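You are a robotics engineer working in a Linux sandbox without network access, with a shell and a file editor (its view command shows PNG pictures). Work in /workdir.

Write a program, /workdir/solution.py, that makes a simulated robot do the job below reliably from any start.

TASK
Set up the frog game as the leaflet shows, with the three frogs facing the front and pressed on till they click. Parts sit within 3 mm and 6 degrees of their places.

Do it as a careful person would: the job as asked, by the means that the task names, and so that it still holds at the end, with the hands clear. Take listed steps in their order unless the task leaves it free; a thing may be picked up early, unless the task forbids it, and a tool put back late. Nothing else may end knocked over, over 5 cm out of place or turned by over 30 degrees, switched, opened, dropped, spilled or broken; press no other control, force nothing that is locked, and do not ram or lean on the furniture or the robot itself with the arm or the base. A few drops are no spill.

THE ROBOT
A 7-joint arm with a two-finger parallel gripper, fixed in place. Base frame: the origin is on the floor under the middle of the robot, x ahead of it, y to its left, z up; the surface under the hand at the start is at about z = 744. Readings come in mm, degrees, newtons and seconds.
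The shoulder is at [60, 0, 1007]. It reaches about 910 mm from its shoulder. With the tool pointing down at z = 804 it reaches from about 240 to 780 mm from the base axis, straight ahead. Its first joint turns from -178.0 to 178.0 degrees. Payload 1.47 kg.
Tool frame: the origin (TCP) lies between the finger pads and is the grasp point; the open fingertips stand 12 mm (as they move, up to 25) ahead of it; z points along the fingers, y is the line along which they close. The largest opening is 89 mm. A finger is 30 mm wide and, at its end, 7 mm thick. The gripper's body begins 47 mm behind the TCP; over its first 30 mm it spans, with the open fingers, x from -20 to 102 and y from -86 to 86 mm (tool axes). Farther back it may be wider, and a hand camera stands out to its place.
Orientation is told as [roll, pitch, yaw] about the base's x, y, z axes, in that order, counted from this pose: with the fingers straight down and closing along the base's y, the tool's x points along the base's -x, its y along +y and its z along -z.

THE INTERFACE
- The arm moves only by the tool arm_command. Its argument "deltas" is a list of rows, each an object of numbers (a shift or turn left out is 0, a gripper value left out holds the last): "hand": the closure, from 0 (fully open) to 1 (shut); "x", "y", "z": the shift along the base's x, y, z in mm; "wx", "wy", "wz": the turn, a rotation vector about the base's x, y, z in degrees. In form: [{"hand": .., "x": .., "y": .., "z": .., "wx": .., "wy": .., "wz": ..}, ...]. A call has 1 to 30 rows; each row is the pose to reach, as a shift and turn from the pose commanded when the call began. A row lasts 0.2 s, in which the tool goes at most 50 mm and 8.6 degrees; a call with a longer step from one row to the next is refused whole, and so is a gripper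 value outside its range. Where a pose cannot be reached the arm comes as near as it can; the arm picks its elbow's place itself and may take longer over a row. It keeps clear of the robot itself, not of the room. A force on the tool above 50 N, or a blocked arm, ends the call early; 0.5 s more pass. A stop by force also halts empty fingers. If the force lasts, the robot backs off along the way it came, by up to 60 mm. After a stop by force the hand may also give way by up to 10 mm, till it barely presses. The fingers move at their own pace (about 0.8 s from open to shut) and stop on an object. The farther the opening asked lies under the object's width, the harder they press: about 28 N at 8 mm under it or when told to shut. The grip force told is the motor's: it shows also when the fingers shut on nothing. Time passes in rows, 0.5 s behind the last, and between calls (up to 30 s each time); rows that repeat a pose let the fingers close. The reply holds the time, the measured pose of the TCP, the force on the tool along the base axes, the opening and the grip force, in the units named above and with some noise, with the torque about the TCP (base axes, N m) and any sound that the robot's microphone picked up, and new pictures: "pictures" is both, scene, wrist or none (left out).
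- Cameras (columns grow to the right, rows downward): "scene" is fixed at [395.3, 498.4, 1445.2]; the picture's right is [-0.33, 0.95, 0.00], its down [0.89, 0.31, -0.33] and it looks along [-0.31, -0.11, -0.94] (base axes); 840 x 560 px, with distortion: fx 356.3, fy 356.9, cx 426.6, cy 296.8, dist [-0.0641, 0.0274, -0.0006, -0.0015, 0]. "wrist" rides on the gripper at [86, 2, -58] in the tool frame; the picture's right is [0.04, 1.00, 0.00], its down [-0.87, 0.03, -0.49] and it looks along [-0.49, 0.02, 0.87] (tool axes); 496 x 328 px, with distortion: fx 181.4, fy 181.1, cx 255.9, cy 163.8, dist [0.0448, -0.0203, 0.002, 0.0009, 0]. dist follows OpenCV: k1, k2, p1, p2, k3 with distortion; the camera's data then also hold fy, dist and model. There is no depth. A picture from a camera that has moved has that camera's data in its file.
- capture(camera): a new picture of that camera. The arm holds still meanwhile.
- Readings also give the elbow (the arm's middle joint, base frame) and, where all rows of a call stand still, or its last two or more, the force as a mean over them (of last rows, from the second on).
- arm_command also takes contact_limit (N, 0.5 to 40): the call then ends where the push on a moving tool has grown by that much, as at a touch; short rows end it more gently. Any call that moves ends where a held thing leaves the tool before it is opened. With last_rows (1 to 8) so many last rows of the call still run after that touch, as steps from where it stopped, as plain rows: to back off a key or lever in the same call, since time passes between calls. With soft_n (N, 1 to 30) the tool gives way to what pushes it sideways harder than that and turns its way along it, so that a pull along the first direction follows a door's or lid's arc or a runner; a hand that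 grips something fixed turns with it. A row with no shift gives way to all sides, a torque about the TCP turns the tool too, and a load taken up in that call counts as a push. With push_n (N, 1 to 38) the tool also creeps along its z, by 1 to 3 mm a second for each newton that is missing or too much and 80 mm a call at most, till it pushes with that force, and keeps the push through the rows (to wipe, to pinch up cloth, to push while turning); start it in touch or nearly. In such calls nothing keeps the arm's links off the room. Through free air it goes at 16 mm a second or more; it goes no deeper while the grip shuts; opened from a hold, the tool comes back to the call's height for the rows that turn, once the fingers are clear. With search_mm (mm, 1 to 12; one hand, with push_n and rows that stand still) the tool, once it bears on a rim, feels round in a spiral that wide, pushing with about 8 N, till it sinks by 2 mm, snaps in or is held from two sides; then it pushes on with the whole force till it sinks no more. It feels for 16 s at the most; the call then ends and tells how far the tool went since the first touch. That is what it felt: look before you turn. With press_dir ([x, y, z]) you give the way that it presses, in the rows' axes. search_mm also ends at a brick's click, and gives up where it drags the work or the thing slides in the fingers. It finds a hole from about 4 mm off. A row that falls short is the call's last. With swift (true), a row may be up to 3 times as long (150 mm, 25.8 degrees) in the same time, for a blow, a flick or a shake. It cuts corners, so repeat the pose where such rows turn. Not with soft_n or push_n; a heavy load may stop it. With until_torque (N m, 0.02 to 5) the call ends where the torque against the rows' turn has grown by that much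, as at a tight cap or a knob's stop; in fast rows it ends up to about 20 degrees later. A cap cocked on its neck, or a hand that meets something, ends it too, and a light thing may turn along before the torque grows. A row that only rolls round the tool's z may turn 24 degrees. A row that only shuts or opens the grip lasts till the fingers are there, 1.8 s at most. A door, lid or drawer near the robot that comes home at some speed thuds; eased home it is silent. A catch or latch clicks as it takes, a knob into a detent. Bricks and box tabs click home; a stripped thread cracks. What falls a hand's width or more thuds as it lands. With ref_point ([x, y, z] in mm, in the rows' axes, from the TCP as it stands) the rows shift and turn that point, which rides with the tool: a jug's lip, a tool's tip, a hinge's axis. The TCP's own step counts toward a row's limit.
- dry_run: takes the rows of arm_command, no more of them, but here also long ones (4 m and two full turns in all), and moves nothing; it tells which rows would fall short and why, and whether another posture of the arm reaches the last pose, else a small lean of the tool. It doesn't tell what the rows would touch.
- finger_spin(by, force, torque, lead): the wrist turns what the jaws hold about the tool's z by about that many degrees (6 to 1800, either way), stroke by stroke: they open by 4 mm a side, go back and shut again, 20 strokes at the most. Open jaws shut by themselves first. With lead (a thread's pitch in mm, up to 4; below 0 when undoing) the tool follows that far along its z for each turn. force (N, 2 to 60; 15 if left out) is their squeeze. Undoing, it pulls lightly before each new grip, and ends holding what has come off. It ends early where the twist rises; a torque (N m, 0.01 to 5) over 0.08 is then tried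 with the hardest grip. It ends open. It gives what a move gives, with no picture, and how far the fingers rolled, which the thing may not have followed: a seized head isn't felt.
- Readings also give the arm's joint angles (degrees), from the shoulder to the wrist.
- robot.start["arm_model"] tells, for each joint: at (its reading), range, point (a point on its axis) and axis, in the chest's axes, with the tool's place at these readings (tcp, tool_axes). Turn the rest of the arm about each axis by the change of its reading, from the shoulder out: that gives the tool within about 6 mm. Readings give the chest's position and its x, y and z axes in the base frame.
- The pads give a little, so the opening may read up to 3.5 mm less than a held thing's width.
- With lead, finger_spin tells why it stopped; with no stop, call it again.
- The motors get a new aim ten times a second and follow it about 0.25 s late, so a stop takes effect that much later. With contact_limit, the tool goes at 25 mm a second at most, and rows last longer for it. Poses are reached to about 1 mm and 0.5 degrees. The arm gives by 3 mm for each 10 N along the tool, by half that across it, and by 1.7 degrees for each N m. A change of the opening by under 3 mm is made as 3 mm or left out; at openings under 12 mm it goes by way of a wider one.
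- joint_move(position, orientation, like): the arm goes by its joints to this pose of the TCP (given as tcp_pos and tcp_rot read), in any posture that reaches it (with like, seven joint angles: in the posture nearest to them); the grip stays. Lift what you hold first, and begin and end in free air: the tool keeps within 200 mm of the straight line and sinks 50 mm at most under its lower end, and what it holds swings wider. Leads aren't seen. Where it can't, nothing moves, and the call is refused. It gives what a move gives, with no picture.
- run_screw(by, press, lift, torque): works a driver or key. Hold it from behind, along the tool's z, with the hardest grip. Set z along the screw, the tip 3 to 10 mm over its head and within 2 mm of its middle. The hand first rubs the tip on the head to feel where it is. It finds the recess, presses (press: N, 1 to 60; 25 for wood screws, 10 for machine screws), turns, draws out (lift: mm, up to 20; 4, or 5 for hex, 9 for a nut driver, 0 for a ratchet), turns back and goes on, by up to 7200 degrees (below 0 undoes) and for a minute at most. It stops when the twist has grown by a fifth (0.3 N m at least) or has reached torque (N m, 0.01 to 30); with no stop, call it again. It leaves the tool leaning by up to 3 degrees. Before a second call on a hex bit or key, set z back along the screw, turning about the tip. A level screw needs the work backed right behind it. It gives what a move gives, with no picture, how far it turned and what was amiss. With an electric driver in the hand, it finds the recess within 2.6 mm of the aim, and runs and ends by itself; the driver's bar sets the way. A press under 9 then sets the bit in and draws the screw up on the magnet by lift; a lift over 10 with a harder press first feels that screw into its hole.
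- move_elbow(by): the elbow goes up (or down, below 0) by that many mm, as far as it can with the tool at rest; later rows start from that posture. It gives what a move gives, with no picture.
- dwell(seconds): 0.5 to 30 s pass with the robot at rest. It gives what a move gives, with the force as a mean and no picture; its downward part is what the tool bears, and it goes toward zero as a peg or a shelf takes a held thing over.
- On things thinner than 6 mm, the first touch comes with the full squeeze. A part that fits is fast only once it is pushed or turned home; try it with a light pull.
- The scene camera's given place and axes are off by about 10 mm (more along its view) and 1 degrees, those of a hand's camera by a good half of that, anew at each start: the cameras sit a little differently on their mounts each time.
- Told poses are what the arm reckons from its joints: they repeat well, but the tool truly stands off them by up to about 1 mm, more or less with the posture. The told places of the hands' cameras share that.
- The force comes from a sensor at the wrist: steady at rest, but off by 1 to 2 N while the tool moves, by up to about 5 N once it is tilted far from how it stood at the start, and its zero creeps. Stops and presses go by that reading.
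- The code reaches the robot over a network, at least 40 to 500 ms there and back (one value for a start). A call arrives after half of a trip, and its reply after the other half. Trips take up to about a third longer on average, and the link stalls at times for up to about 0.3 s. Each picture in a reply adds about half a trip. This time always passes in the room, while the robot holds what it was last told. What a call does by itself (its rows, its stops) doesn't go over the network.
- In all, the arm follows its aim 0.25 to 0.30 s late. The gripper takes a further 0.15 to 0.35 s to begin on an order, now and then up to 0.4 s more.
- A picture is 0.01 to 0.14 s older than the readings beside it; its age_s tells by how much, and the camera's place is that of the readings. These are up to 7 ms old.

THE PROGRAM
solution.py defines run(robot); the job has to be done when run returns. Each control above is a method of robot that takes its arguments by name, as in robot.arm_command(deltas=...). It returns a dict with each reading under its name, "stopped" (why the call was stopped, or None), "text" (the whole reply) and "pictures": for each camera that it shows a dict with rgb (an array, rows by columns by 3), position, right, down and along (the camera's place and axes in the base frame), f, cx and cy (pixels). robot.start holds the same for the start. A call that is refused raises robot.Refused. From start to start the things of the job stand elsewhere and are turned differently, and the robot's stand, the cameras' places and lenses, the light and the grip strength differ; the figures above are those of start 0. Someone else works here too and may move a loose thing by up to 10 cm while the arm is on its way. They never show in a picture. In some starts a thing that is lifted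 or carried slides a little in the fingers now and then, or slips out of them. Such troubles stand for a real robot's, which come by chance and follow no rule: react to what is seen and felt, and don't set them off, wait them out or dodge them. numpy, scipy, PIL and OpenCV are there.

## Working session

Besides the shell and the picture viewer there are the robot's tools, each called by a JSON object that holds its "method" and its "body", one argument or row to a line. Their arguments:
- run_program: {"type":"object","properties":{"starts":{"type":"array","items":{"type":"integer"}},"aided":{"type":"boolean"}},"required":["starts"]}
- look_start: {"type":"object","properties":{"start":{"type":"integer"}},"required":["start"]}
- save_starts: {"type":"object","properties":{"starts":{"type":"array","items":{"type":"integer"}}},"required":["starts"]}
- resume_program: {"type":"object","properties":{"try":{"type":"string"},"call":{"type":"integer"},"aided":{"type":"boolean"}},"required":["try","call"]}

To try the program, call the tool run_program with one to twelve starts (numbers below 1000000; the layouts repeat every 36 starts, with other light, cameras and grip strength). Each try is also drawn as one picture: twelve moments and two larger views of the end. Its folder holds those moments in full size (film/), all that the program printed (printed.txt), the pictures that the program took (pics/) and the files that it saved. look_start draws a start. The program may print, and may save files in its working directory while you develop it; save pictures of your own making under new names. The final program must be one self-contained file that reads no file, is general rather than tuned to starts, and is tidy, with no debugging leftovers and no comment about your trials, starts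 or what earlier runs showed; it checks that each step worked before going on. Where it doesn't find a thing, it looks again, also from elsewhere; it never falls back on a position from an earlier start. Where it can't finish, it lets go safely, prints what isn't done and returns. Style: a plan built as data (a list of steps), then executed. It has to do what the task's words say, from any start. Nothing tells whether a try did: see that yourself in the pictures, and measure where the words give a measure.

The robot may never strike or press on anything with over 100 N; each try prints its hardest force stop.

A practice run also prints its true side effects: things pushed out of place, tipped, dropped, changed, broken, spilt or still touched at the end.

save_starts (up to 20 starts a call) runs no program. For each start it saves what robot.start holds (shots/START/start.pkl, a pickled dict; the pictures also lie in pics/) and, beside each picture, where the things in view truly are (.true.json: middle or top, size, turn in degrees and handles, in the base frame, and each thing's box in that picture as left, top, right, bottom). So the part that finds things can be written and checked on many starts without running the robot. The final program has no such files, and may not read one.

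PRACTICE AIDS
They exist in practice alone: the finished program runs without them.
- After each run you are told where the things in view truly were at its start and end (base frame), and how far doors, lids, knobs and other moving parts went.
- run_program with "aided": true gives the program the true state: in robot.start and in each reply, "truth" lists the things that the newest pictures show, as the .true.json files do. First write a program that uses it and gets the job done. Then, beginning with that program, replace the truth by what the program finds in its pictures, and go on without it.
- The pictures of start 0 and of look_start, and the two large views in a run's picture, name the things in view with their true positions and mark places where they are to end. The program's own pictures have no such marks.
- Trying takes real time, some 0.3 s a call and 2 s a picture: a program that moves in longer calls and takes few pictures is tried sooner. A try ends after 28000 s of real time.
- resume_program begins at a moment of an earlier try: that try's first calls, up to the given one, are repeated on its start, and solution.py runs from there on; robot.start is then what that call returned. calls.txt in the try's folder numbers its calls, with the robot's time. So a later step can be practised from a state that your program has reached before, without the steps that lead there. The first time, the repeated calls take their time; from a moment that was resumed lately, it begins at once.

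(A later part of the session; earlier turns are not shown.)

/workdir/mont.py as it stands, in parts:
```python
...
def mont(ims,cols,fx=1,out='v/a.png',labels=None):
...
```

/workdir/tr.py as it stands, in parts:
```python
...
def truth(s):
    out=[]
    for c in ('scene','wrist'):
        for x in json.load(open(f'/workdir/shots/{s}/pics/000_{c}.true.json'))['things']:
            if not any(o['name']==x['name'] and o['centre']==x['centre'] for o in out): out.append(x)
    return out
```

```bash
cd /workdir && cat src/20_shapes.py src/30_arm.py x1.py
```

```text
# ---------------------------------------------------------------- shapes, at nominal size; the front is -y

@dataclass
class Shape:
    name: str
    colour: str
    pieces: list                               # convex point sets that make up the outline
    blocks: np.ndarray                         # (low, high) corners of the boxes that enclose it
    faces: list = field(default_factory=list)  # (closing axis, width, points that the pads should cover)
    rests: tuple = ((0, 0, -1),)               # the directions that can point down when it lies still
    likenesses: tuple = (np.eye(3),)           # turns that leave it the same

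    def __post_init__(self):
        self.blocks = np.array(self.blocks, float)
        self.points = np.vstack(self.pieces)
        self.centre = (self.points.min(0) + self.points.max(0)) / 2
        self.radius = np.linalg.norm(self.points - self.centre, axis=1).max()

    def scaled(self, k):
        return replace(self, pieces=[p * k for p in self.pieces], blocks=self.blocks * k,
                       faces=[(axis, width * k, points * k) for axis, width, points in self.faces])


def patch(xs, ys, zs):
    """A grid of points; each argument is one value or a (first, last, count) range."""
    return np.array(list(itertools.product(*(np.linspace(*a) if np.ndim(a) else [a] for a in (xs, ys, zs)))), float)


def plate(outline):
    """A piece of 8 mm board that stands in the x-z plane."""
    return np.array([(x, y, z) for x, z in outline for y in (-4, 4)], float)


def rod(x, y, radius, low, high, corners=24):
    return np.vstack([disc(x, y, radius, z, corners) for z in (low, high)])


def frog(name, colour, k, width, depth, rests):
    body = [ellipsoid((0, 2.6, 16), (17, 22.4, 14.4), -32.5), ellipsoid((0, -15.4, 23.9), (15.4, 15.4, 5.3), -7),
            ellipsoid((0, -7.8, 37.6), (15.9, 18.2, 5.7), -43.3)]
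    for side in (-1, 1):
        body += [ellipsoid((15.9 * side, 10.8, 9.9), (8, 13.8, 8.9)),
                 ellipsoid((14 * side, -13.7, 11.4), (3, 4.6, 12.4), corners=60),
                 ellipsoid((9.9 * side, -4.2, 42), (4.9, 4.9, 4.9), corners=60)]
    x, y = width / 2, depth / 2
    flanks = np.vstack([patch(0, (2 - y, y - 2, 12), (1, 11, 5)), patch(0, (6 * k, 16 * k, 4), (12 + 7 * k, 12 + 13 * k, 3))])
    return Shape(name, colour, [box((-x, -y, 0), (x, y, 12))] + [p * k + 12 * Z for p in body],
                 [((-24 * k, -y, 0), (24 * k, y, 12 + 19 * k)), ((-17 * k, -31 * k, 12), (17 * k, 20 * k, 12 + 51 * k))],
                 [(X, 48 * k, flanks), (Y, depth, patch((2 - x, x - 2, 12), 0, (1, 11, 5)))], rests)


def arch():
    angles = np.radians(np.arange(0, 181, 15))
    bow = [plate([(r * np.cos(a), 14.4 + r * np.sin(a)) for r in (22, 34) for a in pair]) for pair in zip(angles, angles[1:])]
    legs = [box((x - 6, -4, 0), (x + 6, 4, 14.4)) for x in (-28, 28)]
    return Shape("arch", "white", legs + bow, [((-34, -4, -TAB), (34, 4, 48.4))],
                 [(Y, 8, patch((-13, 13, 8), 0, (28, 48, 8)))], likenesses=(np.eye(3), turn(Z, 180)))


DECK = 70    # height of the base's top, which is its origin
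HOLDER = 20  # height of the two holders
TAB = 14     # length of the tabs under the boards and arches
BACK_TOP = [(0, 115), (25, 114.5), (50, 113), (75, 110.3), (100, 106), (125, 99.6), (140, 93), (150, 85)]

SMALL_FROG = frog("green frog", "green", 0.72, 34, 38.2,
                  ((0, 0, -1), (1, 0, 0), (-1, 0, 0), (0, 1, 0.15), (0, -1, -0.1), (0, -1, 0.35), (0, 0.75, 0.65)))
LARGE_FROG = frog("gold frog", "gold", 1, 46.4, 52.4,
                  ((0, 0, -1), (1, 0, 0.04), (-1, 0, 0.04), (0, 1, 0.15), (0, -1, -0.13), (0, -1, 0.35), (0, 0.75, 0.65)))
WHEEL = Shape("paddle wheel", "red",
              [box((-19, -18, -1.6), (19, 18, 1.6)) @ turn(X, a) for a in (45, -45)],
              [((-19, -14, -14), (19, 14, 14)), ((-31, -2.5, -2.5), (31, 2.5, 2.5))],
              [(Y, 27.7, patch((-13, 13, 8), 0, (-13.5, 12, 14))), (X, 62, patch(0, (-6, 6, 4), (-6, 6, 4)))],
              likenesses=tuple(turn(Z, a) @ turn(X, b) for a in (0, 180) for b in (0, 90, 180, 270)))
ARCH = arch()
GOLD_RING = Shape("gold ring", "gold", [rod(0, 0, 15.2, 0, 9.7)], [((-14.5, -14.5, 0), (14.5, 14.5, 10))],
                  [(Y, 31, patch((-5, 5, 5), 0, (1, 10, 10)))], likenesses=tuple(turn(Z, a) for a in range(0, 360, 15)))
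SILVER_RING = replace(GOLD_RING, name="silver ring", colour="silver")
BACK_BOARD = Shape("back board", "yellow", [plate([(-150, 0), (150, 0)] + BACK_TOP + [(-x, z) for x, z in BACK_TOP[1:]])],
                   [((-150, -4, 0), (150, 4, 102)), ((-115, -4, -TAB), (115, 4, 115))],
                   [(Y, 8, patch((-13, 13, 8), 0, (70, 100, 10)))], likenesses=(np.eye(3), turn(Z, 180)))
SIDE_BOARD = Shape("side board", "blue", [plate([(-82, 0), (82, 0), (82, 75), (58, 75), (-82, 29.5)])],
                   [((-82, -4, 0), (20, 4, 62)), ((20, -4, 0), (82, 4, 75)), ((-65, -4, -TAB), (65, 4, 0))],
                   [(Y, 8, patch((-3, 23, 8), 0, (22, 50, 10)))])
ARCH_HOLDER = Shape("arch holder", "wood", [box((-45, -42, 0), (45, 42, HOLDER))], [((-45, -42, 0), (45, 42, HOLDER))])
BOARD_HOLDER = Shape("board holder", "wood", [box((-125, -78, 0), (125, 78, HOLDER))], [((-125, -78, 0), (125, 78, HOLDER))])

PEGS = [(-82, 52), (0, 48), (82, 52)]
POSTS = [(-112, -94), (112, -94)]
HOLES = ([rect(x, 102, 40.8, 8.8) for x in (-90, 90)] + [rect(x, y, 8.8, 30.8) for x in (-146, 146) for y in (-40, 60)]
         + [disc(x, y, 18.1) for x, y in ((-75, -25), (0, -40), (75, -25))]
         + [rect(x, -25, 8.8, 8.8) for x in (-103, -47, 47, 103)])
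LABELS = [rect(x, y, 34.4, 16.4) for x, y in ((-60, -59.2), (0, -84.2), (60, -59.2))]
BASE = Shape("base", "wood", [rect(0, 0, 320, 229.6)] + HOLES + LABELS,
             [((-160, -115, -DECK), (160, 115, 0))] + [((x - 6, y - 6, 0), (x + 6, y + 6, 36)) for x, y in POSTS]
             + [((x - 3, -49, 0), (x + 3, -31, 36)) for x in (-24, 24)]
             + [((x - 5, y - 5, 0), (x + 5, y + 5, 10)) for x, y in PEGS])

OPEN = 89


def fingertip(gap):
    """How far the fingertips stand ahead of the TCP; they swing on 55 mm links."""
    return np.sqrt(55 ** 2 - (gap / 2 - 9) ** 2) - 30


def hand_blocks(gap, shut=None):
    """Boxes round the gripper in the tool frame, covering the fingers' way from `gap` down to `shut`."""
    shut = gap if shut is None else shut
    inner, half, tip, root = shut / 2, gap / 2, fingertip(np.clip(18, shut, gap)), fingertip(gap)
    side = np.array([((-12.5, inner, root - 4), (12.5, half + 7, tip)), ((-15.5, inner, root - 40), (15.5, half + 7, tip - 3)),
                     ((-12, inner + 3, root - 52), (12, half + 15, tip - 18)),
                     ((-14, inner + 3, root - 68), (14, half + 34, tip - 45)), ((-14, 15, -76), (14, max(half + 42, 62), tip - 58))])
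    body = [((-21, -52, -77), (21, 52, -47)), ((-38, -56, -150), (38, 56, -77)), ((-56, -20, -118), (-25, 20, -78)),
            ((-44, -62, -200), (44, 62, -150)), ((-50, -50, -270), (50, 50, -200))]
    return np.vstack([side, side * (1, -1, 1), body])


def solids(where, blocks):
    """Oriented boxes as (centres, axes, half sizes); `where` may be one pose or a stack of them."""
    rot = where[..., None, :3, :3]
    centres = (rot @ blocks.mean(1)[..., None])[..., 0] + where[..., None, :3, 3]
    halves = np.abs(blocks[:, 1] - blocks[:, 0]) / 2
    return centres, np.broadcast_to(rot, centres.shape + (3,)), np.broadcast_to(halves, centres.shape)


def joined(groups):
    return tuple(np.concatenate(column) for column in zip(*groups))


def clearance(moving, fixed, enough=30.0):
    """For each stack entry of `moving`, a lower bound on its distance from `fixed`, by separating axes."""
    out = np.full(len(moving[0]), enough)
    local = np.einsum("pmfi,fij->pmfj", moving[0][:, :, None] - fixed[0], fixed[1], optimize=True)
    rough = np.linalg.norm(np.maximum(np.abs(local) - fixed[2], 0), axis=-1) - np.linalg.norm(moving[2], axis=-1)[..., None]
    p, m, f = np.nonzero(rough < enough)
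    if len(p):
        a, b = moving[1][p, m].swapaxes(1, 2), fixed[1][f].swapaxes(1, 2)
        axes = np.concatenate([a, b, np.cross(a[:, :, None], b[:, None]).reshape(-1, 9, 3)], 1)
        axes /= np.linalg.norm(axes, axis=-1, keepdims=True) + 1e-9
        gaps = (np.abs(axes @ (moving[0][p, m] - fixed[0][f])[..., None]) - np.abs(axes @ moving[1][p, m]) @ moving[2][p, m, :, None]
                - np.abs(axes @ fixed[1][f]) @ fixed[2][f, :, None])[..., 0]
        np.minimum.at(out, p, np.where(np.linalg.norm(axes, axis=-1) > 0.5, gaps, -np.inf).max(1))
    return out


def hidden(eye, points, fixed, grow=0.0, slack=2.0):
    """Which points have a box on their line of sight, more than `slack` in front of them."""
    centres, axes, halves = fixed
    rays = points - eye
    lengths = np.linalg.norm(rays, axis=1)
    origin = np.einsum("fi,fij->fj", eye - centres, axes)[:, None]
    slope = 1 / ((rays / lengths[:, None]) @ axes + 1e-9)
    middle, extent = -origin * slope, (halves[:, None] + grow) * np.abs(slope)
    enter, leave = (middle - extent).max(-1), (middle + extent).min(-1)
    return ((enter < leave) & (enter > 0) & (enter < lengths - slack)).any(0)


@dataclass(eq=False)
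class Thing:
    shape: Shape
    pose: np.ndarray

    @property
    def centre(self):
        return apply(self.pose, self.shape.centre)

    @property
    def solids(self):
        return solids(self.pose, self.shape.blocks)


# ---------------------------------------------------------------- the arm

DOWN = np.diag([-1.0, 1.0, -1.0])


class Kinematics:
    """The arm's joints, for stacks of poses, with the elbow up and the wrist bent one way."""

    def __init__(self, start):
        model, chest = start["arm_model"], np.array(start["chest position"])
        self.zero = np.array(model["at"])
        self.pivots = np.array(model["point"]) + chest
        self.axes = np.array([unit(a) for a in model["axis"]])
        self.tool = pose(model["tcp"] + chest, Rotation.from_matrix(np.transpose(model["tool_axes"])).as_matrix())
        self.low, self.high = (np.array(model["range"]) + (14, -14)).T
        self.low[3], self.low[5] = 8, 14
        self.shoulder = self.pivots[1]

    def forward(self, joints):
        """Tool poses, and the pivots and axes of the joints."""
        angles = np.radians(joints - self.zero)[..., None, None]
        cross = np.cross(np.eye(3), self.axes[:, None])
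        turns = np.eye(3) + np.sin(angles) * cross + (1 - np.cos(angles)) * (cross @ cross)
        chain, pivots, axes = np.tile(np.eye(4), (len(joints), 1, 1)), [], []
        for i, (pivot, axis) in enumerate(zip(self.pivots, self.axes)):
            pivots.append(chain[:, :3, :3] @ pivot + chain[:, :3, 3])
            axes.append(chain[:, :3, :3] @ axis)
            chain[:, :3, :3] = chain[:, :3, :3] @ turns[:, i]
            chain[:, :3, 3] = pivots[-1] - chain[:, :3, :3] @ pivot
        return chain @ self.tool, np.stack(pivots, 1), np.stack(axes, 1)

    def solve(self, targets):
        """Joint angles for the poses, and which of the poses are in easy reach."""
        targets = np.asarray(targets)
        wrist = targets[:, :3, 3] - 247 * targets[:, :3, 2]
        joints = np.tile([0.0, 30, 0, 90, 0, 60, 0], (len(targets), 1))
        joints[:, 0] = heading((wrist - self.shoulder).T)
        used = [0, 1, 3, 4, 5]
        for _ in range(22):
            tools, pivots, axes = self.forward(joints)
            along = tools[:, :3, 2]
            here = tools[:, :3, 3] - 247 * along
            error = np.hstack([(wrist - here) / 200, targets[:, :3, 2] - along])
            jac = np.concatenate([np.cross(axes, here[:, None] - pivots) / 200, np.cross(axes, along[:, None])], 2)[:, used]
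            step = np.degrees(np.linalg.solve(jac @ jac.swapaxes(1, 2) + 1e-3 * np.eye(5), jac @ error[..., None])[..., 0])
            joints[:, used] += step / np.maximum(1, np.abs(step).max(1, keepdims=True) / 25)
            joints[:, 3], joints[:, 5] = np.maximum(joints[:, 3], 2), np.maximum(joints[:, 5], 5)
        roll = self.forward(joints)[0][:, :3, :3].swapaxes(1, 2) @ targets[:, :3, :3]
        joints[:, 6] = heading(roll[:, :, 0].T)
        return joints, (np.linalg.norm(error, axis=1) < 2e-3) & (joints > self.low).all(1) & (joints < self.high).all(1)


def between(a, b, length, angle):
    """Poses on the straight way from a to b, in steps no longer than given; b is the last."""
    way = np.r_[b[:3, 3] - a[:3, 3], rotvec(b[:3, :3] @ a[:3, :3].T)]
    count = int(max(np.linalg.norm(way[:3]) / length, np.linalg.norm(way[3:]) / angle)) + 1
    return [nudged(a, way * (i + 1) / count) for i in range(count)]


class Arm:
    """Moves to absolute poses and keeps the newest readings."""

    def __init__(self, robot):
        self.robot = robot
        self.heard = ""
        self.read(robot.start)
        self.aim = self.pose

    def read(self, reply):
        self.pose = pose(reply["tcp_pos"], Rotation.from_euler("xyz", reply["tcp_rot"], degrees=True).as_matrix() @ DOWN)
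        self.joints = np.array(reply["joint angles"])
        self.gap = reply["finger_gap"]
        self.force = np.array(reply["force"])
        self.heard += str(reply.get("heard", ""))

    def follow(self, waypoints, gap=None, pace=45, rest=1, **options):
        """Goes through the poses. Returns why it stopped short, or None."""
        poses = []
        for point in waypoints:
            poses += between(poses[-1] if poses else self.aim, point, pace, 8.3)
        poses += poses[-1:] * rest
        for first in range(0, len(poses), 30):
            chunk = poses[first:first + 30]
            ways = [np.r_[p[:3, 3] - self.aim[:3, 3], rotvec(p[:3, :3] @ self.aim[:3, :3].T)].round(4) for p in chunk]
            grip = {} if gap is None else {"hand": float(np.clip(1 - gap / OPEN, 0, 1))}
            rows = [dict(zip(("x", "y", "z", "wx", "wy", "wz"), way.tolist()), **grip) for way in ways]
            reply = self.robot.arm_command(deltas=rows, **options)
            self.read(reply)
            stop = reply["stopped"] or ("out of reach" if "out of reach" in reply["text"] else None)
            self.aim = self.pose if stop or "push_n" in options else chunk[-1]
            if stop and "left the tool" in stop:
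                raise Dropped("it slipped out of the fingers")
            if stop:
                return stop
        return None

    def move(self, waypoints, **options):
        """Goes through free air."""
        stop = self.follow(waypoints, **options)
        if not stop and np.any(np.greater(apart(self.pose, self.aim), (1.8, 1.0))):
            self.aim = self.pose
            stop = self.follow(waypoints[-1:], **options)
        if stop:
            raise Trouble(f"a move ended early: {stop}")

    def settle(self, target, point):
        """Corrects small errors until a point that rides with the tool stands where it should."""
        for _ in range(3):
            shift, spin = apply(target, point) - apply(self.pose, point), rotvec(target[:3, :3] @ self.pose[:3, :3].T)[2]
            if np.linalg.norm(shift[:2]) < 0.4 and abs(spin) < 0.25:
                return
            self.follow([nudged(self.aim, np.r_[shift, 0, 0, spin])])

    def set_gap(self, gap):
        self.follow([self.aim], gap=gap, rest=0)

    def swing(self, target, joints):
        """Goes to the pose by the joints."""
        angles = Rotation.from_matrix(target[:3, :3] @ DOWN).as_euler("xyz", degrees=True)
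        try:
            self.read(self.robot.joint_move(position=target[:3, 3].tolist(), orientation=angles.tolist(), like=joints.tolist()))
        except self.robot.Refused as refusal:
            raise Trouble(f"the arm can't go there: {refusal}") from refusal
        self.aim = self.pose


import pickle
def run(robot):
    arm=Arm(robot); kin=Kinematics(robot.start); log=[]; T=list(robot.start['truth'])
    def shot(tag,az,r,h,tilt,roll=0,at=None):
        R=turn(Z,az+180+roll)@turn(Y,tilt)@DOWN
        c=kin.shoulder*[1,1,0]+turn(Z,az)@[r,0,0]+[0,0,742+h] if at is None else at-R@[-.5,0,.866]*h
        t=pose(c-R@[88,0,-58],R); q,ok=kin.solve([t])
        if not ok[0]: print('noik',tag); return
        path=list(kin.forward(np.linspace(arm.joints,q[0],int(np.abs(arm.joints-q[0]).max()/20)+2))[0][1:-1])+[t]
        s=arm.follow(path)
        if s: print(tag,s)
        p=robot.capture(camera='wrist')
        for x in p['truth']:
            if not any(o['name']==x['name'] and (o['centre']==x['centre'] or x['name']=='leaflet') for o in T): T.append(x)
        log.append(dict(tag=tag,pic=p['pictures']['wrist'],pose=arm.pose,gap=arm.gap))
    for az in (10,45,80) if arm.pose[1,3]>-300 else (-45,-10,25): shot('high',az,500,400,20)
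    B=[t for t in T if 'game base' in t['name']][0]; c=np.array([*B['centre'][:2],808]); az=heading(c-kin.shoulder)
    for roll,tilt,d in [(0,30,260),(65,10,230),(140,30,240),(0,0,220),(-65,40,250),(-140,10,230)]: shot('cal',az,0,d,tilt,roll,c)
    for a in (35,10,-15,-40,-65): shot('in',az+a,390,290,25)
    for a in (-58,-38,-18,5,35): shot('out',az+a,660,300,22)
    pickle.dump(dict(log=log,truth=T,start={k:v for k,v in robot.start.items()}),open('log.pkl','wb'))
```

```bash
cd /workdir && cat dev/c0.py dev/c1.py dev/fit_base.py tr.py mont.py
```

```text
import sys; sys.path.insert(0,'/workdir')
from x_lib import *
from mont import mont
def campose(p):
    T=np.eye(4); T[:3,:3]=Rot.from_matrix(np.array([p['right'],p['down'],p['along']]).T).as_matrix(); T[:3,3]=p['position']; return T
def proj(p,T,X):
    c=(X-T[:3,3])@T[:3,:3]; x=c[...,0]/c[...,2]; y=c[...,1]/c[...,2]; k1,k2,p1,p2,k3=p['dist']; r=np.minimum(x*x+y*y,3)
    g=1+k1*r+k2*r*r
    return np.stack([p['f']*(x*g+2*p1*x*y+p2*(r+2*x*x))+p['cx'],p['fy']*(y*g+p1*(r+2*y*y)+2*p2*x*y)+p['cy']],-1)
def se3(v):
    T=np.eye(4); T[:3,:3]=Rv(v[3:]); T[:3,3]=v[:3]; return T
import sys, itertools, pickle, time; sys.path.insert(0,'/workdir')
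import numpy as np, cv2
from scipy.spatial.transform import Rotation
from scipy.spatial import ConvexHull
from mont import mont
np.set_printoptions(precision=2,suppress=True,linewidth=170)
exec(open('/workdir/src/10_geometry.py').read())
from dev.c0 import campose, proj, Rof
class V:
    def __init__(s,r,cam='wrist'):
        s.p=r['pictures'][cam]; s.told=campose(s.p); s.rgb=s.p['rgb']; s.im=s.rgb.astype(np.float32); s.r=r; s.cam=s.told
    def project(s,P,cam=None): return proj(s.p,s.cam if cam is None else cam,P)
def sample(im,uv):
    uv=uv.astype(np.float32); return cv2.remap(im,uv[...,0],uv[...,1],cv2.INTER_LINEAR,borderMode=cv2.BORDER_REPLICATE)
def outline(view,pieces,T,union=True,step=2.5,trim=1.5):
    V_=np.vstack(pieces); uv=view.project(apply(T,V_)); k=0; I=[];J=[];own=[];hulls=[]
    zc=(apply(T,V_)-view.cam[:3,3])@view.cam[:3,2]
    for n,p in enumerate(pieces):
        if zc[k:k+len(p)].min()>5:
            h=cv2.convexHull(uv[k:k+len(p)].astype(np.float32),returnPoints=False)[:,0]+k
            I+=list(h);J+=list(np.roll(h,-1));own+=[n]*len(h);hulls.append((n,h))
        k+=len(p)
    I,J,own=map(np.array,(I,J,own)); d=uv[J]-uv[I]; l=np.linalg.norm(d,axis=1)+1e-9; nrm=np.c_[d[:,1],-d[:,0]]/l[:,None]
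    c=np.r_[0,np.cumsum(l)]; a=np.arange(0,c[-1],step); e=np.searchsorted(c,a,side='right')-1; t=(a-c[e])/l[e]
    P=V_[I[e]]*(1-t[:,None])+V_[J[e]]*t[:,None]; q=view.project(apply(T,P))
    q2=view.project(apply(T,P+(V_[J[e]]-V_[I[e]])*1e-3))-q; n2=np.c_[q2[:,1],-q2[:,0]]/(np.linalg.norm(q2,axis=1)[:,None]+1e-12)
    H,W=view.rgb.shape[:2]
    ok=(q[:,0]>3)&(q[:,0]<W-4)&(q[:,1]>3)&(q[:,1]<H-4)
    if union:
        for n,h in hulls:
            m=own==n
            ok&=(own[e]==n)|(((q+n2*trim)@nrm[m].T-(uv[I[m]]*nrm[m]).sum(1)).max(1)>0.3)&((q@nrm[m].T-(uv[I[m]]*nrm[m]).sum(1)).max(1)>-0.1)
    return I[e][ok],J[e][ok],t[ok],q[ok],n2[ok],own[e][ok]
def match(im,q,n,reach,sign=None):
    s=np.arange(-reach-1.5,reach+1.51,.5); tg=np.c_[-n[:,1],n[:,0]]
    prof=sum(sample(im,q[:,None]+n[:,None]*s[None,:,None]+tg[:,None]*k) for k in (-1,0,1))/3
    g=prof[:,4:]+prof[:,3:-1]-prof[:,1:-3]-prof[:,:-4]; s=s[2:-2]
    g=np.linalg.norm(g,axis=2) if g.ndim==3 else g*(-1 if sign is None else sign[:,None])
    a,b,c=g[:,:-2],g[:,1:-1],g[:,2:]; s=s[1:-1]
    sc=np.where((b>=a)&(b>c),b,0)*np.exp(-.5*(s/reach)**2)
    k=sc.argmax(1); r=np.arange(len(q)); a,b,c=a[r,k],b[r,k],c[r,k]
    return s[k]+.25*np.clip((a-c)/np.minimum(a-2*b+c,-1e-9),-1,1),sc[r,k]/2
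def draw(view,q,fx=2,col=(255,0,255),crop=None):
    im=cv2.resize(view.rgb[...,::-1],None,fx=fx,fy=fx,interpolation=cv2.INTER_CUBIC)
    for u,v in q:
        u,v=int(round((u+.5)*fx-.5)),int(round((v+.5)*fx-.5))
        if 0<=u<im.shape[1] and 0<=v<im.shape[0]: im[v,u]=col
    if crop:
        c=((q.min(0)+q.max(0))/2*fx).astype(int); r=int(crop*fx); im=cv2.copyMakeBorder(im,r,r,r,r,0)[c[1]:c[1]+2*r,c[0]:c[0]+2*r]
    return im
def load2():
    L=pickle.load(open('/workdir/runs/005_start2/log.pkl','rb')); c=pickle.load(open('/workdir/dev/cal2.pkl','rb'))
    vs=[V(r) for r in L]
    for v in vs: v.cam=v.told@twist(c[5:11])
    return vs,c
def fitshape(groups,P0,reaches,fixed=(),hold=0,wt=.3,minst=15,ims=None,union=True,step=1.5,anchor=0.0):
    """groups: list of (views, fn(params)->world pieces)"""
    keys=[k for k in P0 if k not in fixed]; x=np.array([P0[k] for k in keys],float); x0=x.copy()
    par=lambda x:{**P0,**dict(zip(keys,x))}
    for it,reach in enumerate(reaches):
        M=[]
        for vs,fn in groups:
            S=fn(par(x)); m=[]
            for v in vs:
                i,j,t,q,n,own=outline(v,S,np.eye(4),union,step)
                if not len(q): continue
                d,st=match(ims(v) if ims and reach>2 else v.im,q,n,reach); ok=st>minst
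                m.append((v,i[ok],j[ok],t[ok,None],(q+n*d[:,None])[ok],n[ok]))
            M.append(m)
        def res(d):
            o=[]
            for (vs,fn),m in zip(groups,M):
                W=np.vstack(fn(par(x+d)))
                o+=[((v.project(W[i]*(1-t)+W[j]*t)-q)*n).sum(1) for v,i,j,t,q,n in m]
            return np.concatenate(o)
        w=np.array([100 if it<hold and not k.startswith('_') else wt for k in keys])
        d,r=least_squares(res,len(x),reach/2,lambda d:np.r_[d*w,(x+d-x0)*anchor],4); x+=d
    print('med',np.median(abs(r)).round(3),len(r)); P={k:round(float(a),2) for k,a in par(x).items()}; print(', '.join(f'{k}={v}' for k,v in P.items())); return P
def show(groups,P,fx,crop,cols,out='v/a.png',union=True,every=1):
    o=[]
    for vs,fn in groups:
        for v in vs[::every]:
            q=outline(v,fn(P),np.eye(4),union,1.)[3]
            if len(q): o.append(draw(v,q,fx,crop=crop))
    mont(o,cols,out=out)
from dev.c1 import *
L=pickle.load(open('runs/005_start2/log.pkl','rb'))
vs=[V(r) for r in L[:17]]
P0=dict(D=230,bx=91,by=103,bw=41.5,bd=9,sx=147,sy1=60,sy2=-41,sw=9,sd=31,hx=75.5,hy=-25,my=-40,hr=18,ax=28,aw=9,lx=60.5,ly=-59,ly2=-84,lw=35,ld=17,ay=-25)
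def shape(p):
    globals().update(p)
    o=[rect(0,0,320,D)]
    o+=[rect(i*bx,by,bw,bd) for i in(-1,1)]+[rect(i*sx,y,sw,sd) for i in(-1,1) for y in(sy1,sy2)]
    o+=[disc(-hx,hy,hr),disc(hx,hy,hr),disc(0,my,hr)]+[rect(i*hx+j*ax,ay,aw,aw) for i in(-1,1) for j in(-1,1)]
    o+=[rect(-lx,ly,lw,ld),rect(lx,ly,lw,ld),rect(0,ly2,lw,ld)]
    return o
keys=list(P0); x=np.r_[275,421,734+66,-51,92.8,np.zeros(6),list(P0.values())]
def un(x): return pose(x[:3],turn(Z,x[3])*x[4]/100),twist(x[5:11]),shape(dict(zip(keys,x[11:])))
for it,reach in enumerate([12,12,10,8,6,5,4,3,3,3,2,2,2,2]):
    T,C,S=un(x); M=[]
    for v in (vs if it>4 else vs[:9]):
        v.cam=v.told@C; i,j,t,q,n,own=outline(v,S,T,False); d,st=match(v.im,q,n,reach); ok=st>20
        M.append((v,i[ok],j[ok],t[ok,None],(q+n*d[:,None])[ok],n[ok]))
    def res(d):
        T,C,S=un(x+d); W=apply(T,np.vstack(S))
        return np.concatenate([((v.project(W[i]*(1-t)+W[j]*t,v.told@C)-q)*n).sum(1) for v,i,j,t,q,n in M])
    w=np.r_[np.ones(11)*.1,np.ones(len(keys))*(100 if it<7 else .1)]
    d,r=least_squares(res,len(x),reach/2.5,lambda d:d*w,4); x+=d
    print(it,x[:11],np.median(abs(r)),len(r))
print({k:round(float(a),2) for k,a in zip(keys,x[11:])})
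k=0
for m in M: print(np.median(abs(r[k:k+len(m[1])])).round(2),end=' '); k+=len(m[1])
pickle.dump(x[:11],open('dev/cal2.pkl','wb'))
mont([draw(vs[i],outline(vs[i],S,T,False)[3],1.7) for i in (2,9,12,15)],2)
import json, numpy as np
def truth(s):
    out=[]
    for c in ('scene','wrist'):
        for x in json.load(open(f'/workdir/shots/{s}/pics/000_{c}.true.json'))['things']:
            if not any(o['name']==x['name'] and o['centre']==x['centre'] for o in out): out.append(x)
    return out
import cv2, numpy as np, sys
def mont(ims,cols,fx=1,out='v/a.png',labels=None):
    ims=[cv2.imread(i) if isinstance(i,str) else i for i in ims]
    ims=[cv2.resize(i,None,fx=fx,fy=fx,interpolation=cv2.INTER_CUBIC if fx>1 else cv2.INTER_AREA) for i in ims]
    h=max(i.shape[0] for i in ims); w=max(i.shape[1] for i in ims)
    rows=(len(ims)+cols-1)//cols
    M=np.zeros((rows*h,cols*w,3),np.uint8)
    for k,i in enumerate(ims):
        if i.ndim==2: i=cv2.cvtColor(i,cv2.COLOR_GRAY2BGR)
        i=np.ascontiguousarray(i)
        if labels: cv2.putText(i,str(labels[k]),(3,14),0,.5,(255,0,255),1)
        M[k//cols*h:k//cols*h+i.shape[0],k%cols*w:k%cols*w+i.shape[1]]=i
    cv2.imwrite('/workdir/'+out,M)
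if __name__=='__main__':
    mont(sys.argv[3:],int(sys.argv[1]),float(sys.argv[2]),labels=[a.split('/')[-1][:3] for a in sys.argv[3:]])
```

{"method": "run_program", "body": {
  "starts": [108,109,110],
  "aided": true
}}

```text
start 108: the program ran to its end; ended at 47 s after 28 calls; force stops 0; side effects: none; picture: runs/012_start108/film.png
truly, at the start (base frame, mm): yellow back board middle [42.0, 652.0, 813.0], turned -144.0 degrees; blue side board middle [10.0, 698.0, 793.0], turned 36.0 degrees; blue side board middle [-24.0, 744.0, 793.0], turned 36.0 degrees; red paddle wheel middle [449.0, 122.0, 757.0], turned -60.0 degrees; white arch middle [383.0, 251.0, 780.0], turned 139.0 degrees; white arch middle [414.0, 286.0, 780.0], turned 139.0 degrees; gold throwing ring middle [276.0, 291.0, 748.0], turned -178.0 degrees; gold throwing ring middle [311.0, 193.0, 748.0], turned -132.0 degrees; silver throwing ring middle [488.0, 163.0, 748.0], turned -66.0 degrees; silver throwing ring middle [629.0, 490.0, 748.0], turned -150.0 degrees; large gold frog middle [433.0, 384.0, 766.0], turned -85.0 degrees; small green frog middle [506.0, 306.0, 767.0], turned -90.0 degrees; small green frog middle [573.0, 206.0, 761.0], turned -142.0 degrees; arch holder middle [399.0, 269.0, 753.0], turned -41.0 degrees; frog game base middle [229.0, 504.0, 796.0], turned -47.0 degrees
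truly, at the end (base frame, mm): yellow back board middle [42.0, 652.0, 813.0], turned -144.0 degrees; blue side board middle [10.0, 698.0, 793.0], turned 36.0 degrees; blue side board middle [-24.0, 744.0, 793.0], turned 36.0 degrees; red paddle wheel middle [449.0, 122.0, 757.0], turned -60.0 degrees; white arch middle [383.0, 251.0, 780.0], turned 139.0 degrees; white arch middle [414.0, 286.0, 780.0], turned 139.0 degrees; gold throwing ring middle [276.0, 291.0, 748.0], turned -178.0 degrees; gold throwing ring middle [311.0, 193.0, 748.0], turned -132.0 degrees; silver throwing ring middle [488.0, 163.0, 748.0], turned -66.0 degrees; large gold frog middle [433.0, 384.0, 766.0], turned -85.0 degrees; small green frog middle [506.0, 306.0, 767.0], turned -90.0 degrees; small green frog middle [573.0, 206.0, 761.0], turned -142.0 degrees; slotted board holder middle [8.0, 697.0, 753.0], turned -54.0 degrees; frog game base middle [229.0, 504.0, 796.0], turned -47.0 degrees
noik in
noik in
noik in
noik in
noik in

start 109: the program ran to its end; ended at 45 s after 28 calls; force stops 0; side effects: none; picture: runs/012_start109/film.png
truly, at the start (base frame, mm): yellow back board middle [139.0, 611.0, 814.0], turned -135.0 degrees; blue side board middle [102.0, 650.0, 796.0], turned 45.0 degrees; blue side board middle [64.0, 689.0, 796.0], turned 45.0 degrees; red paddle wheel middle [336.0, 192.0, 762.0], turned -175.0 degrees; white arch middle [498.0, 155.0, 783.0], turned 147.0 degrees; white arch middle [522.0, 192.0, 783.0], turned 147.0 degrees; gold throwing ring middle [250.0, 271.0, 754.0], turned -119.0 degrees; gold throwing ring middle [415.0, 148.0, 754.0], turned 166.0 degrees; silver throwing ring middle [643.0, 144.0, 754.0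], turned 80.0 degrees; silver throwing ring middle [709.0, 244.0, 754.0], turned 88.0 degrees; large gold frog middle [578.0, 366.0, 778.0], turned 143.0 degrees; small green frog middle [557.0, 302.0, 771.0], turned 124.0 degrees; small green frog middle [604.0, 236.0, 765.0], turned -29.0 degrees; frog game base middle [314.0, 431.0, 798.0], turned -38.0 degrees; slotted board holder middle [101.0, 649.0, 758.0], turned -45.0 degrees; leaflet middle [506.0, 663.0, 886.0], turned -47.0 degrees
truly, at the end (base frame, mm): yellow back board middle [139.0, 611.0, 814.0], turned -135.0 degrees; blue side board middle [102.0, 650.0, 796.0], turned 45.0 degrees; blue side board middle [64.0, 689.0, 796.0], turned 45.0 degrees; red paddle wheel middle [336.0, 192.0, 762.0], turned -175.0 degrees; white arch middle [498.0, 155.0, 783.0], turned 147.0 degrees; white arch middle [522.0, 192.0, 783.0], turned 147.0 degrees; gold throwing ring middle [250.0, 271.0, 754.0], turned -119.0 degrees; gold throwing ring middle [415.0, 148.0, 754.0], turned 166.0 degrees; silver throwing ring middle [643.0, 144.0, 754.0], turned 80.0 degrees; silver throwing ring middle [709.0, 244.0, 754.0], turned 88.0 degrees; large gold frog middle [578.0, 366.0, 778.0], turned 143.0 degrees; small green frog middle [557.0, 302.0, 771.0], turned 124.0 degrees; small green frog middle [604.0, 236.0, 765.0], turned -29.0 degrees; slotted board holder middle [101.0, 649.0, 758.0], turned -45.0 degrees; frog game base middle [314.0, 431.0, 798.0], turned -38.0 degrees
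noik in
noik in
noik in
noik in
noik in

start 110: the program ran to its end; ended at 51 s after 28 calls; force stops 0; side effects: none; picture: runs/012_start110/film.png
truly, at the start (base frame, mm): yellow back board middle [130.0, 623.0, 799.0], turned -133.0 degrees; blue side board middle [92.0, 660.0, 781.0], turned 47.0 degrees; blue side board middle [52.0, 697.0, 781.0], turned 47.0 degrees; red paddle wheel middle [415.0, 489.0, 747.0], turned -13.0 degrees; white arch middle [397.0, 96.0, 768.0], turned 153.0 degrees; white arch middle [417.0, 136.0, 768.0], turned 153.0 degrees; gold throwing ring middle [459.0, 246.0, 738.0], turned -52.0 degrees; gold throwing ring middle [542.0, 168.0, 738.0], turned -89.0 degrees; silver throwing ring middle [455.0, 172.0, 738.0], turned -84.0 degrees; silver throwing ring middle [495.0, 52.0, 738.0], turned 24.0 degrees; large gold frog middle [492.0, 339.0, 763.0], turned -54.0 degrees; small green frog middle [643.0, 287.0, 756.0], turned -47.0 degrees; small green frog middle [603.0, -13.0, 750.0], turned 12.0 degrees; frog game base middle [275.0, 421.0, 783.0], turned -51.0 degrees; leaflet middle [529.0, 608.0, 874.0], turned -45.0 degrees; slotted board holder middle [91.0, 659.0, 743.0], turned -43.0 degrees
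truly, at the end (base frame, mm): yellow back board middle [130.0, 623.0, 799.0], turned -133.0 degrees; blue side board middle [92.0, 660.0, 781.0], turned 47.0 degrees; blue side board middle [52.0, 697.0, 781.0], turned 47.0 degrees; red paddle wheel middle [415.0, 489.0, 747.0], turned -13.0 degrees; white arch middle [397.0, 96.0, 768.0], turned 153.0 degrees; white arch middle [417.0, 136.0, 768.0], turned 153.0 degrees; gold throwing ring middle [459.0, 246.0, 738.0], turned -52.0 degrees; gold throwing ring middle [542.0, 168.0, 738.0], turned -89.0 degrees; silver throwing ring middle [455.0, 172.0, 738.0], turned -84.0 degrees; silver throwing ring middle [495.0, 52.0, 738.0], turned 24.0 degrees; large gold frog middle [492.0, 339.0, 763.0], turned -54.0 degrees; small green frog middle [643.0, 287.0, 756.0], turned -47.0 degrees; small green frog middle [603.0, -13.0, 750.0], turned 12.0 degrees; slotted board holder middle [91.0, 659.0, 743.0], turned -43.0 degrees; frog game base middle [275.0, 421.0, 783.0], turned -51.0 degrees
noik in
noik in
noik in
noik in
noik in
```

```bash
cd /workdir && sed -i "s/shot('in',az+a,390,290,25)/shot('in',az+a,490,290,5)/" x1.py && cat src/00* src/10* src/20* src/30* x1.py > solution.py && python3 - <<'E'
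from tr import truth
import numpy as np
for s in range(36):
    T=truth(s)
    o=[]
    for t in T:
        r=np.hypot(t['centre'][0]-60,t['centre'][1])
        if ('frog' in t['name'] and 'base' not in t['name']) or 'ring' in t['name'] or 'wheel' in t['name'] or t['name']=='white arch':
            if r>720 or r<330: o.append(f"{t['name'].split()[-1]}{r:.0f}"+('L' if t.get('tilt',0)>30 else ''))
    print(s,' '.join(o),end=' | ')
print(T[10])
E
```

```text
0 ring316 ring752 | 1  | 2  | 3 frog732 frog720L | 4  | 5 ring849 | 6 ring832 frog793L | 7 ring752 | 8 ring810 ring745 frog781L | 9  | 10 frog750L | 11  | 12 ring245 ring737 | 13 frog723L | 14 wheel312 ring326 | 15 ring320 | 16 ring305 ring327 | 17  | 18 ring752 ring721 frog775 | 19 ring752 | 20  | 21 frog737L frog818L | 22 wheel748 ring308 | 23  | 24  | 25 ring317 | 26 ring319 | 27 ring726 | 28 ring320 | 29  | 30 ring777 | 31  | 32 ring296 | 33 ring313 | 34 ring295 ring295 | 35  | {'name': 'large gold frog', 'centre': [498.0, 294.0, 758.0], 'size': [47.0, 57.0, 61.0], 'yaw': -38.0, 'tilt': 99, 'foot_top_z': [729.0, 786.0], 'box': [592, 348, 631, 380]}
```

```bash
cd /workdir && python3 - <<'E'
import pickle,numpy as np
from mont import mont
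L=pickle.load(open('runs/012_start109/log.pkl','rb'))
mont([l['pic']['rgb'][...,::-1].copy() for l in L['log'][:12]],3,0.9,labels=[l['tag'] for l in L['log']])
print({k:v for k,v in L['log'][0]['pic'].items() if k!='rgb'})
E
```

```text
{'position': array([ 555.3,   92.8, 1144.5]), 'right': array([ 0.1897, -0.9807,  0.0468]), 'down': array([-0.9581, -0.1745,  0.2272]), 'along': array([-0.2146, -0.0879, -0.9728]), 'f': 171.8, 'cx': 241.4, 'cy': 163.8, 'fy': 171.4, 'dist': array([ 0.0633, -0.0231,  0.0012,  0.0012,  0.    ]), 'model': 'radial', 'age_s': 0.083}
```

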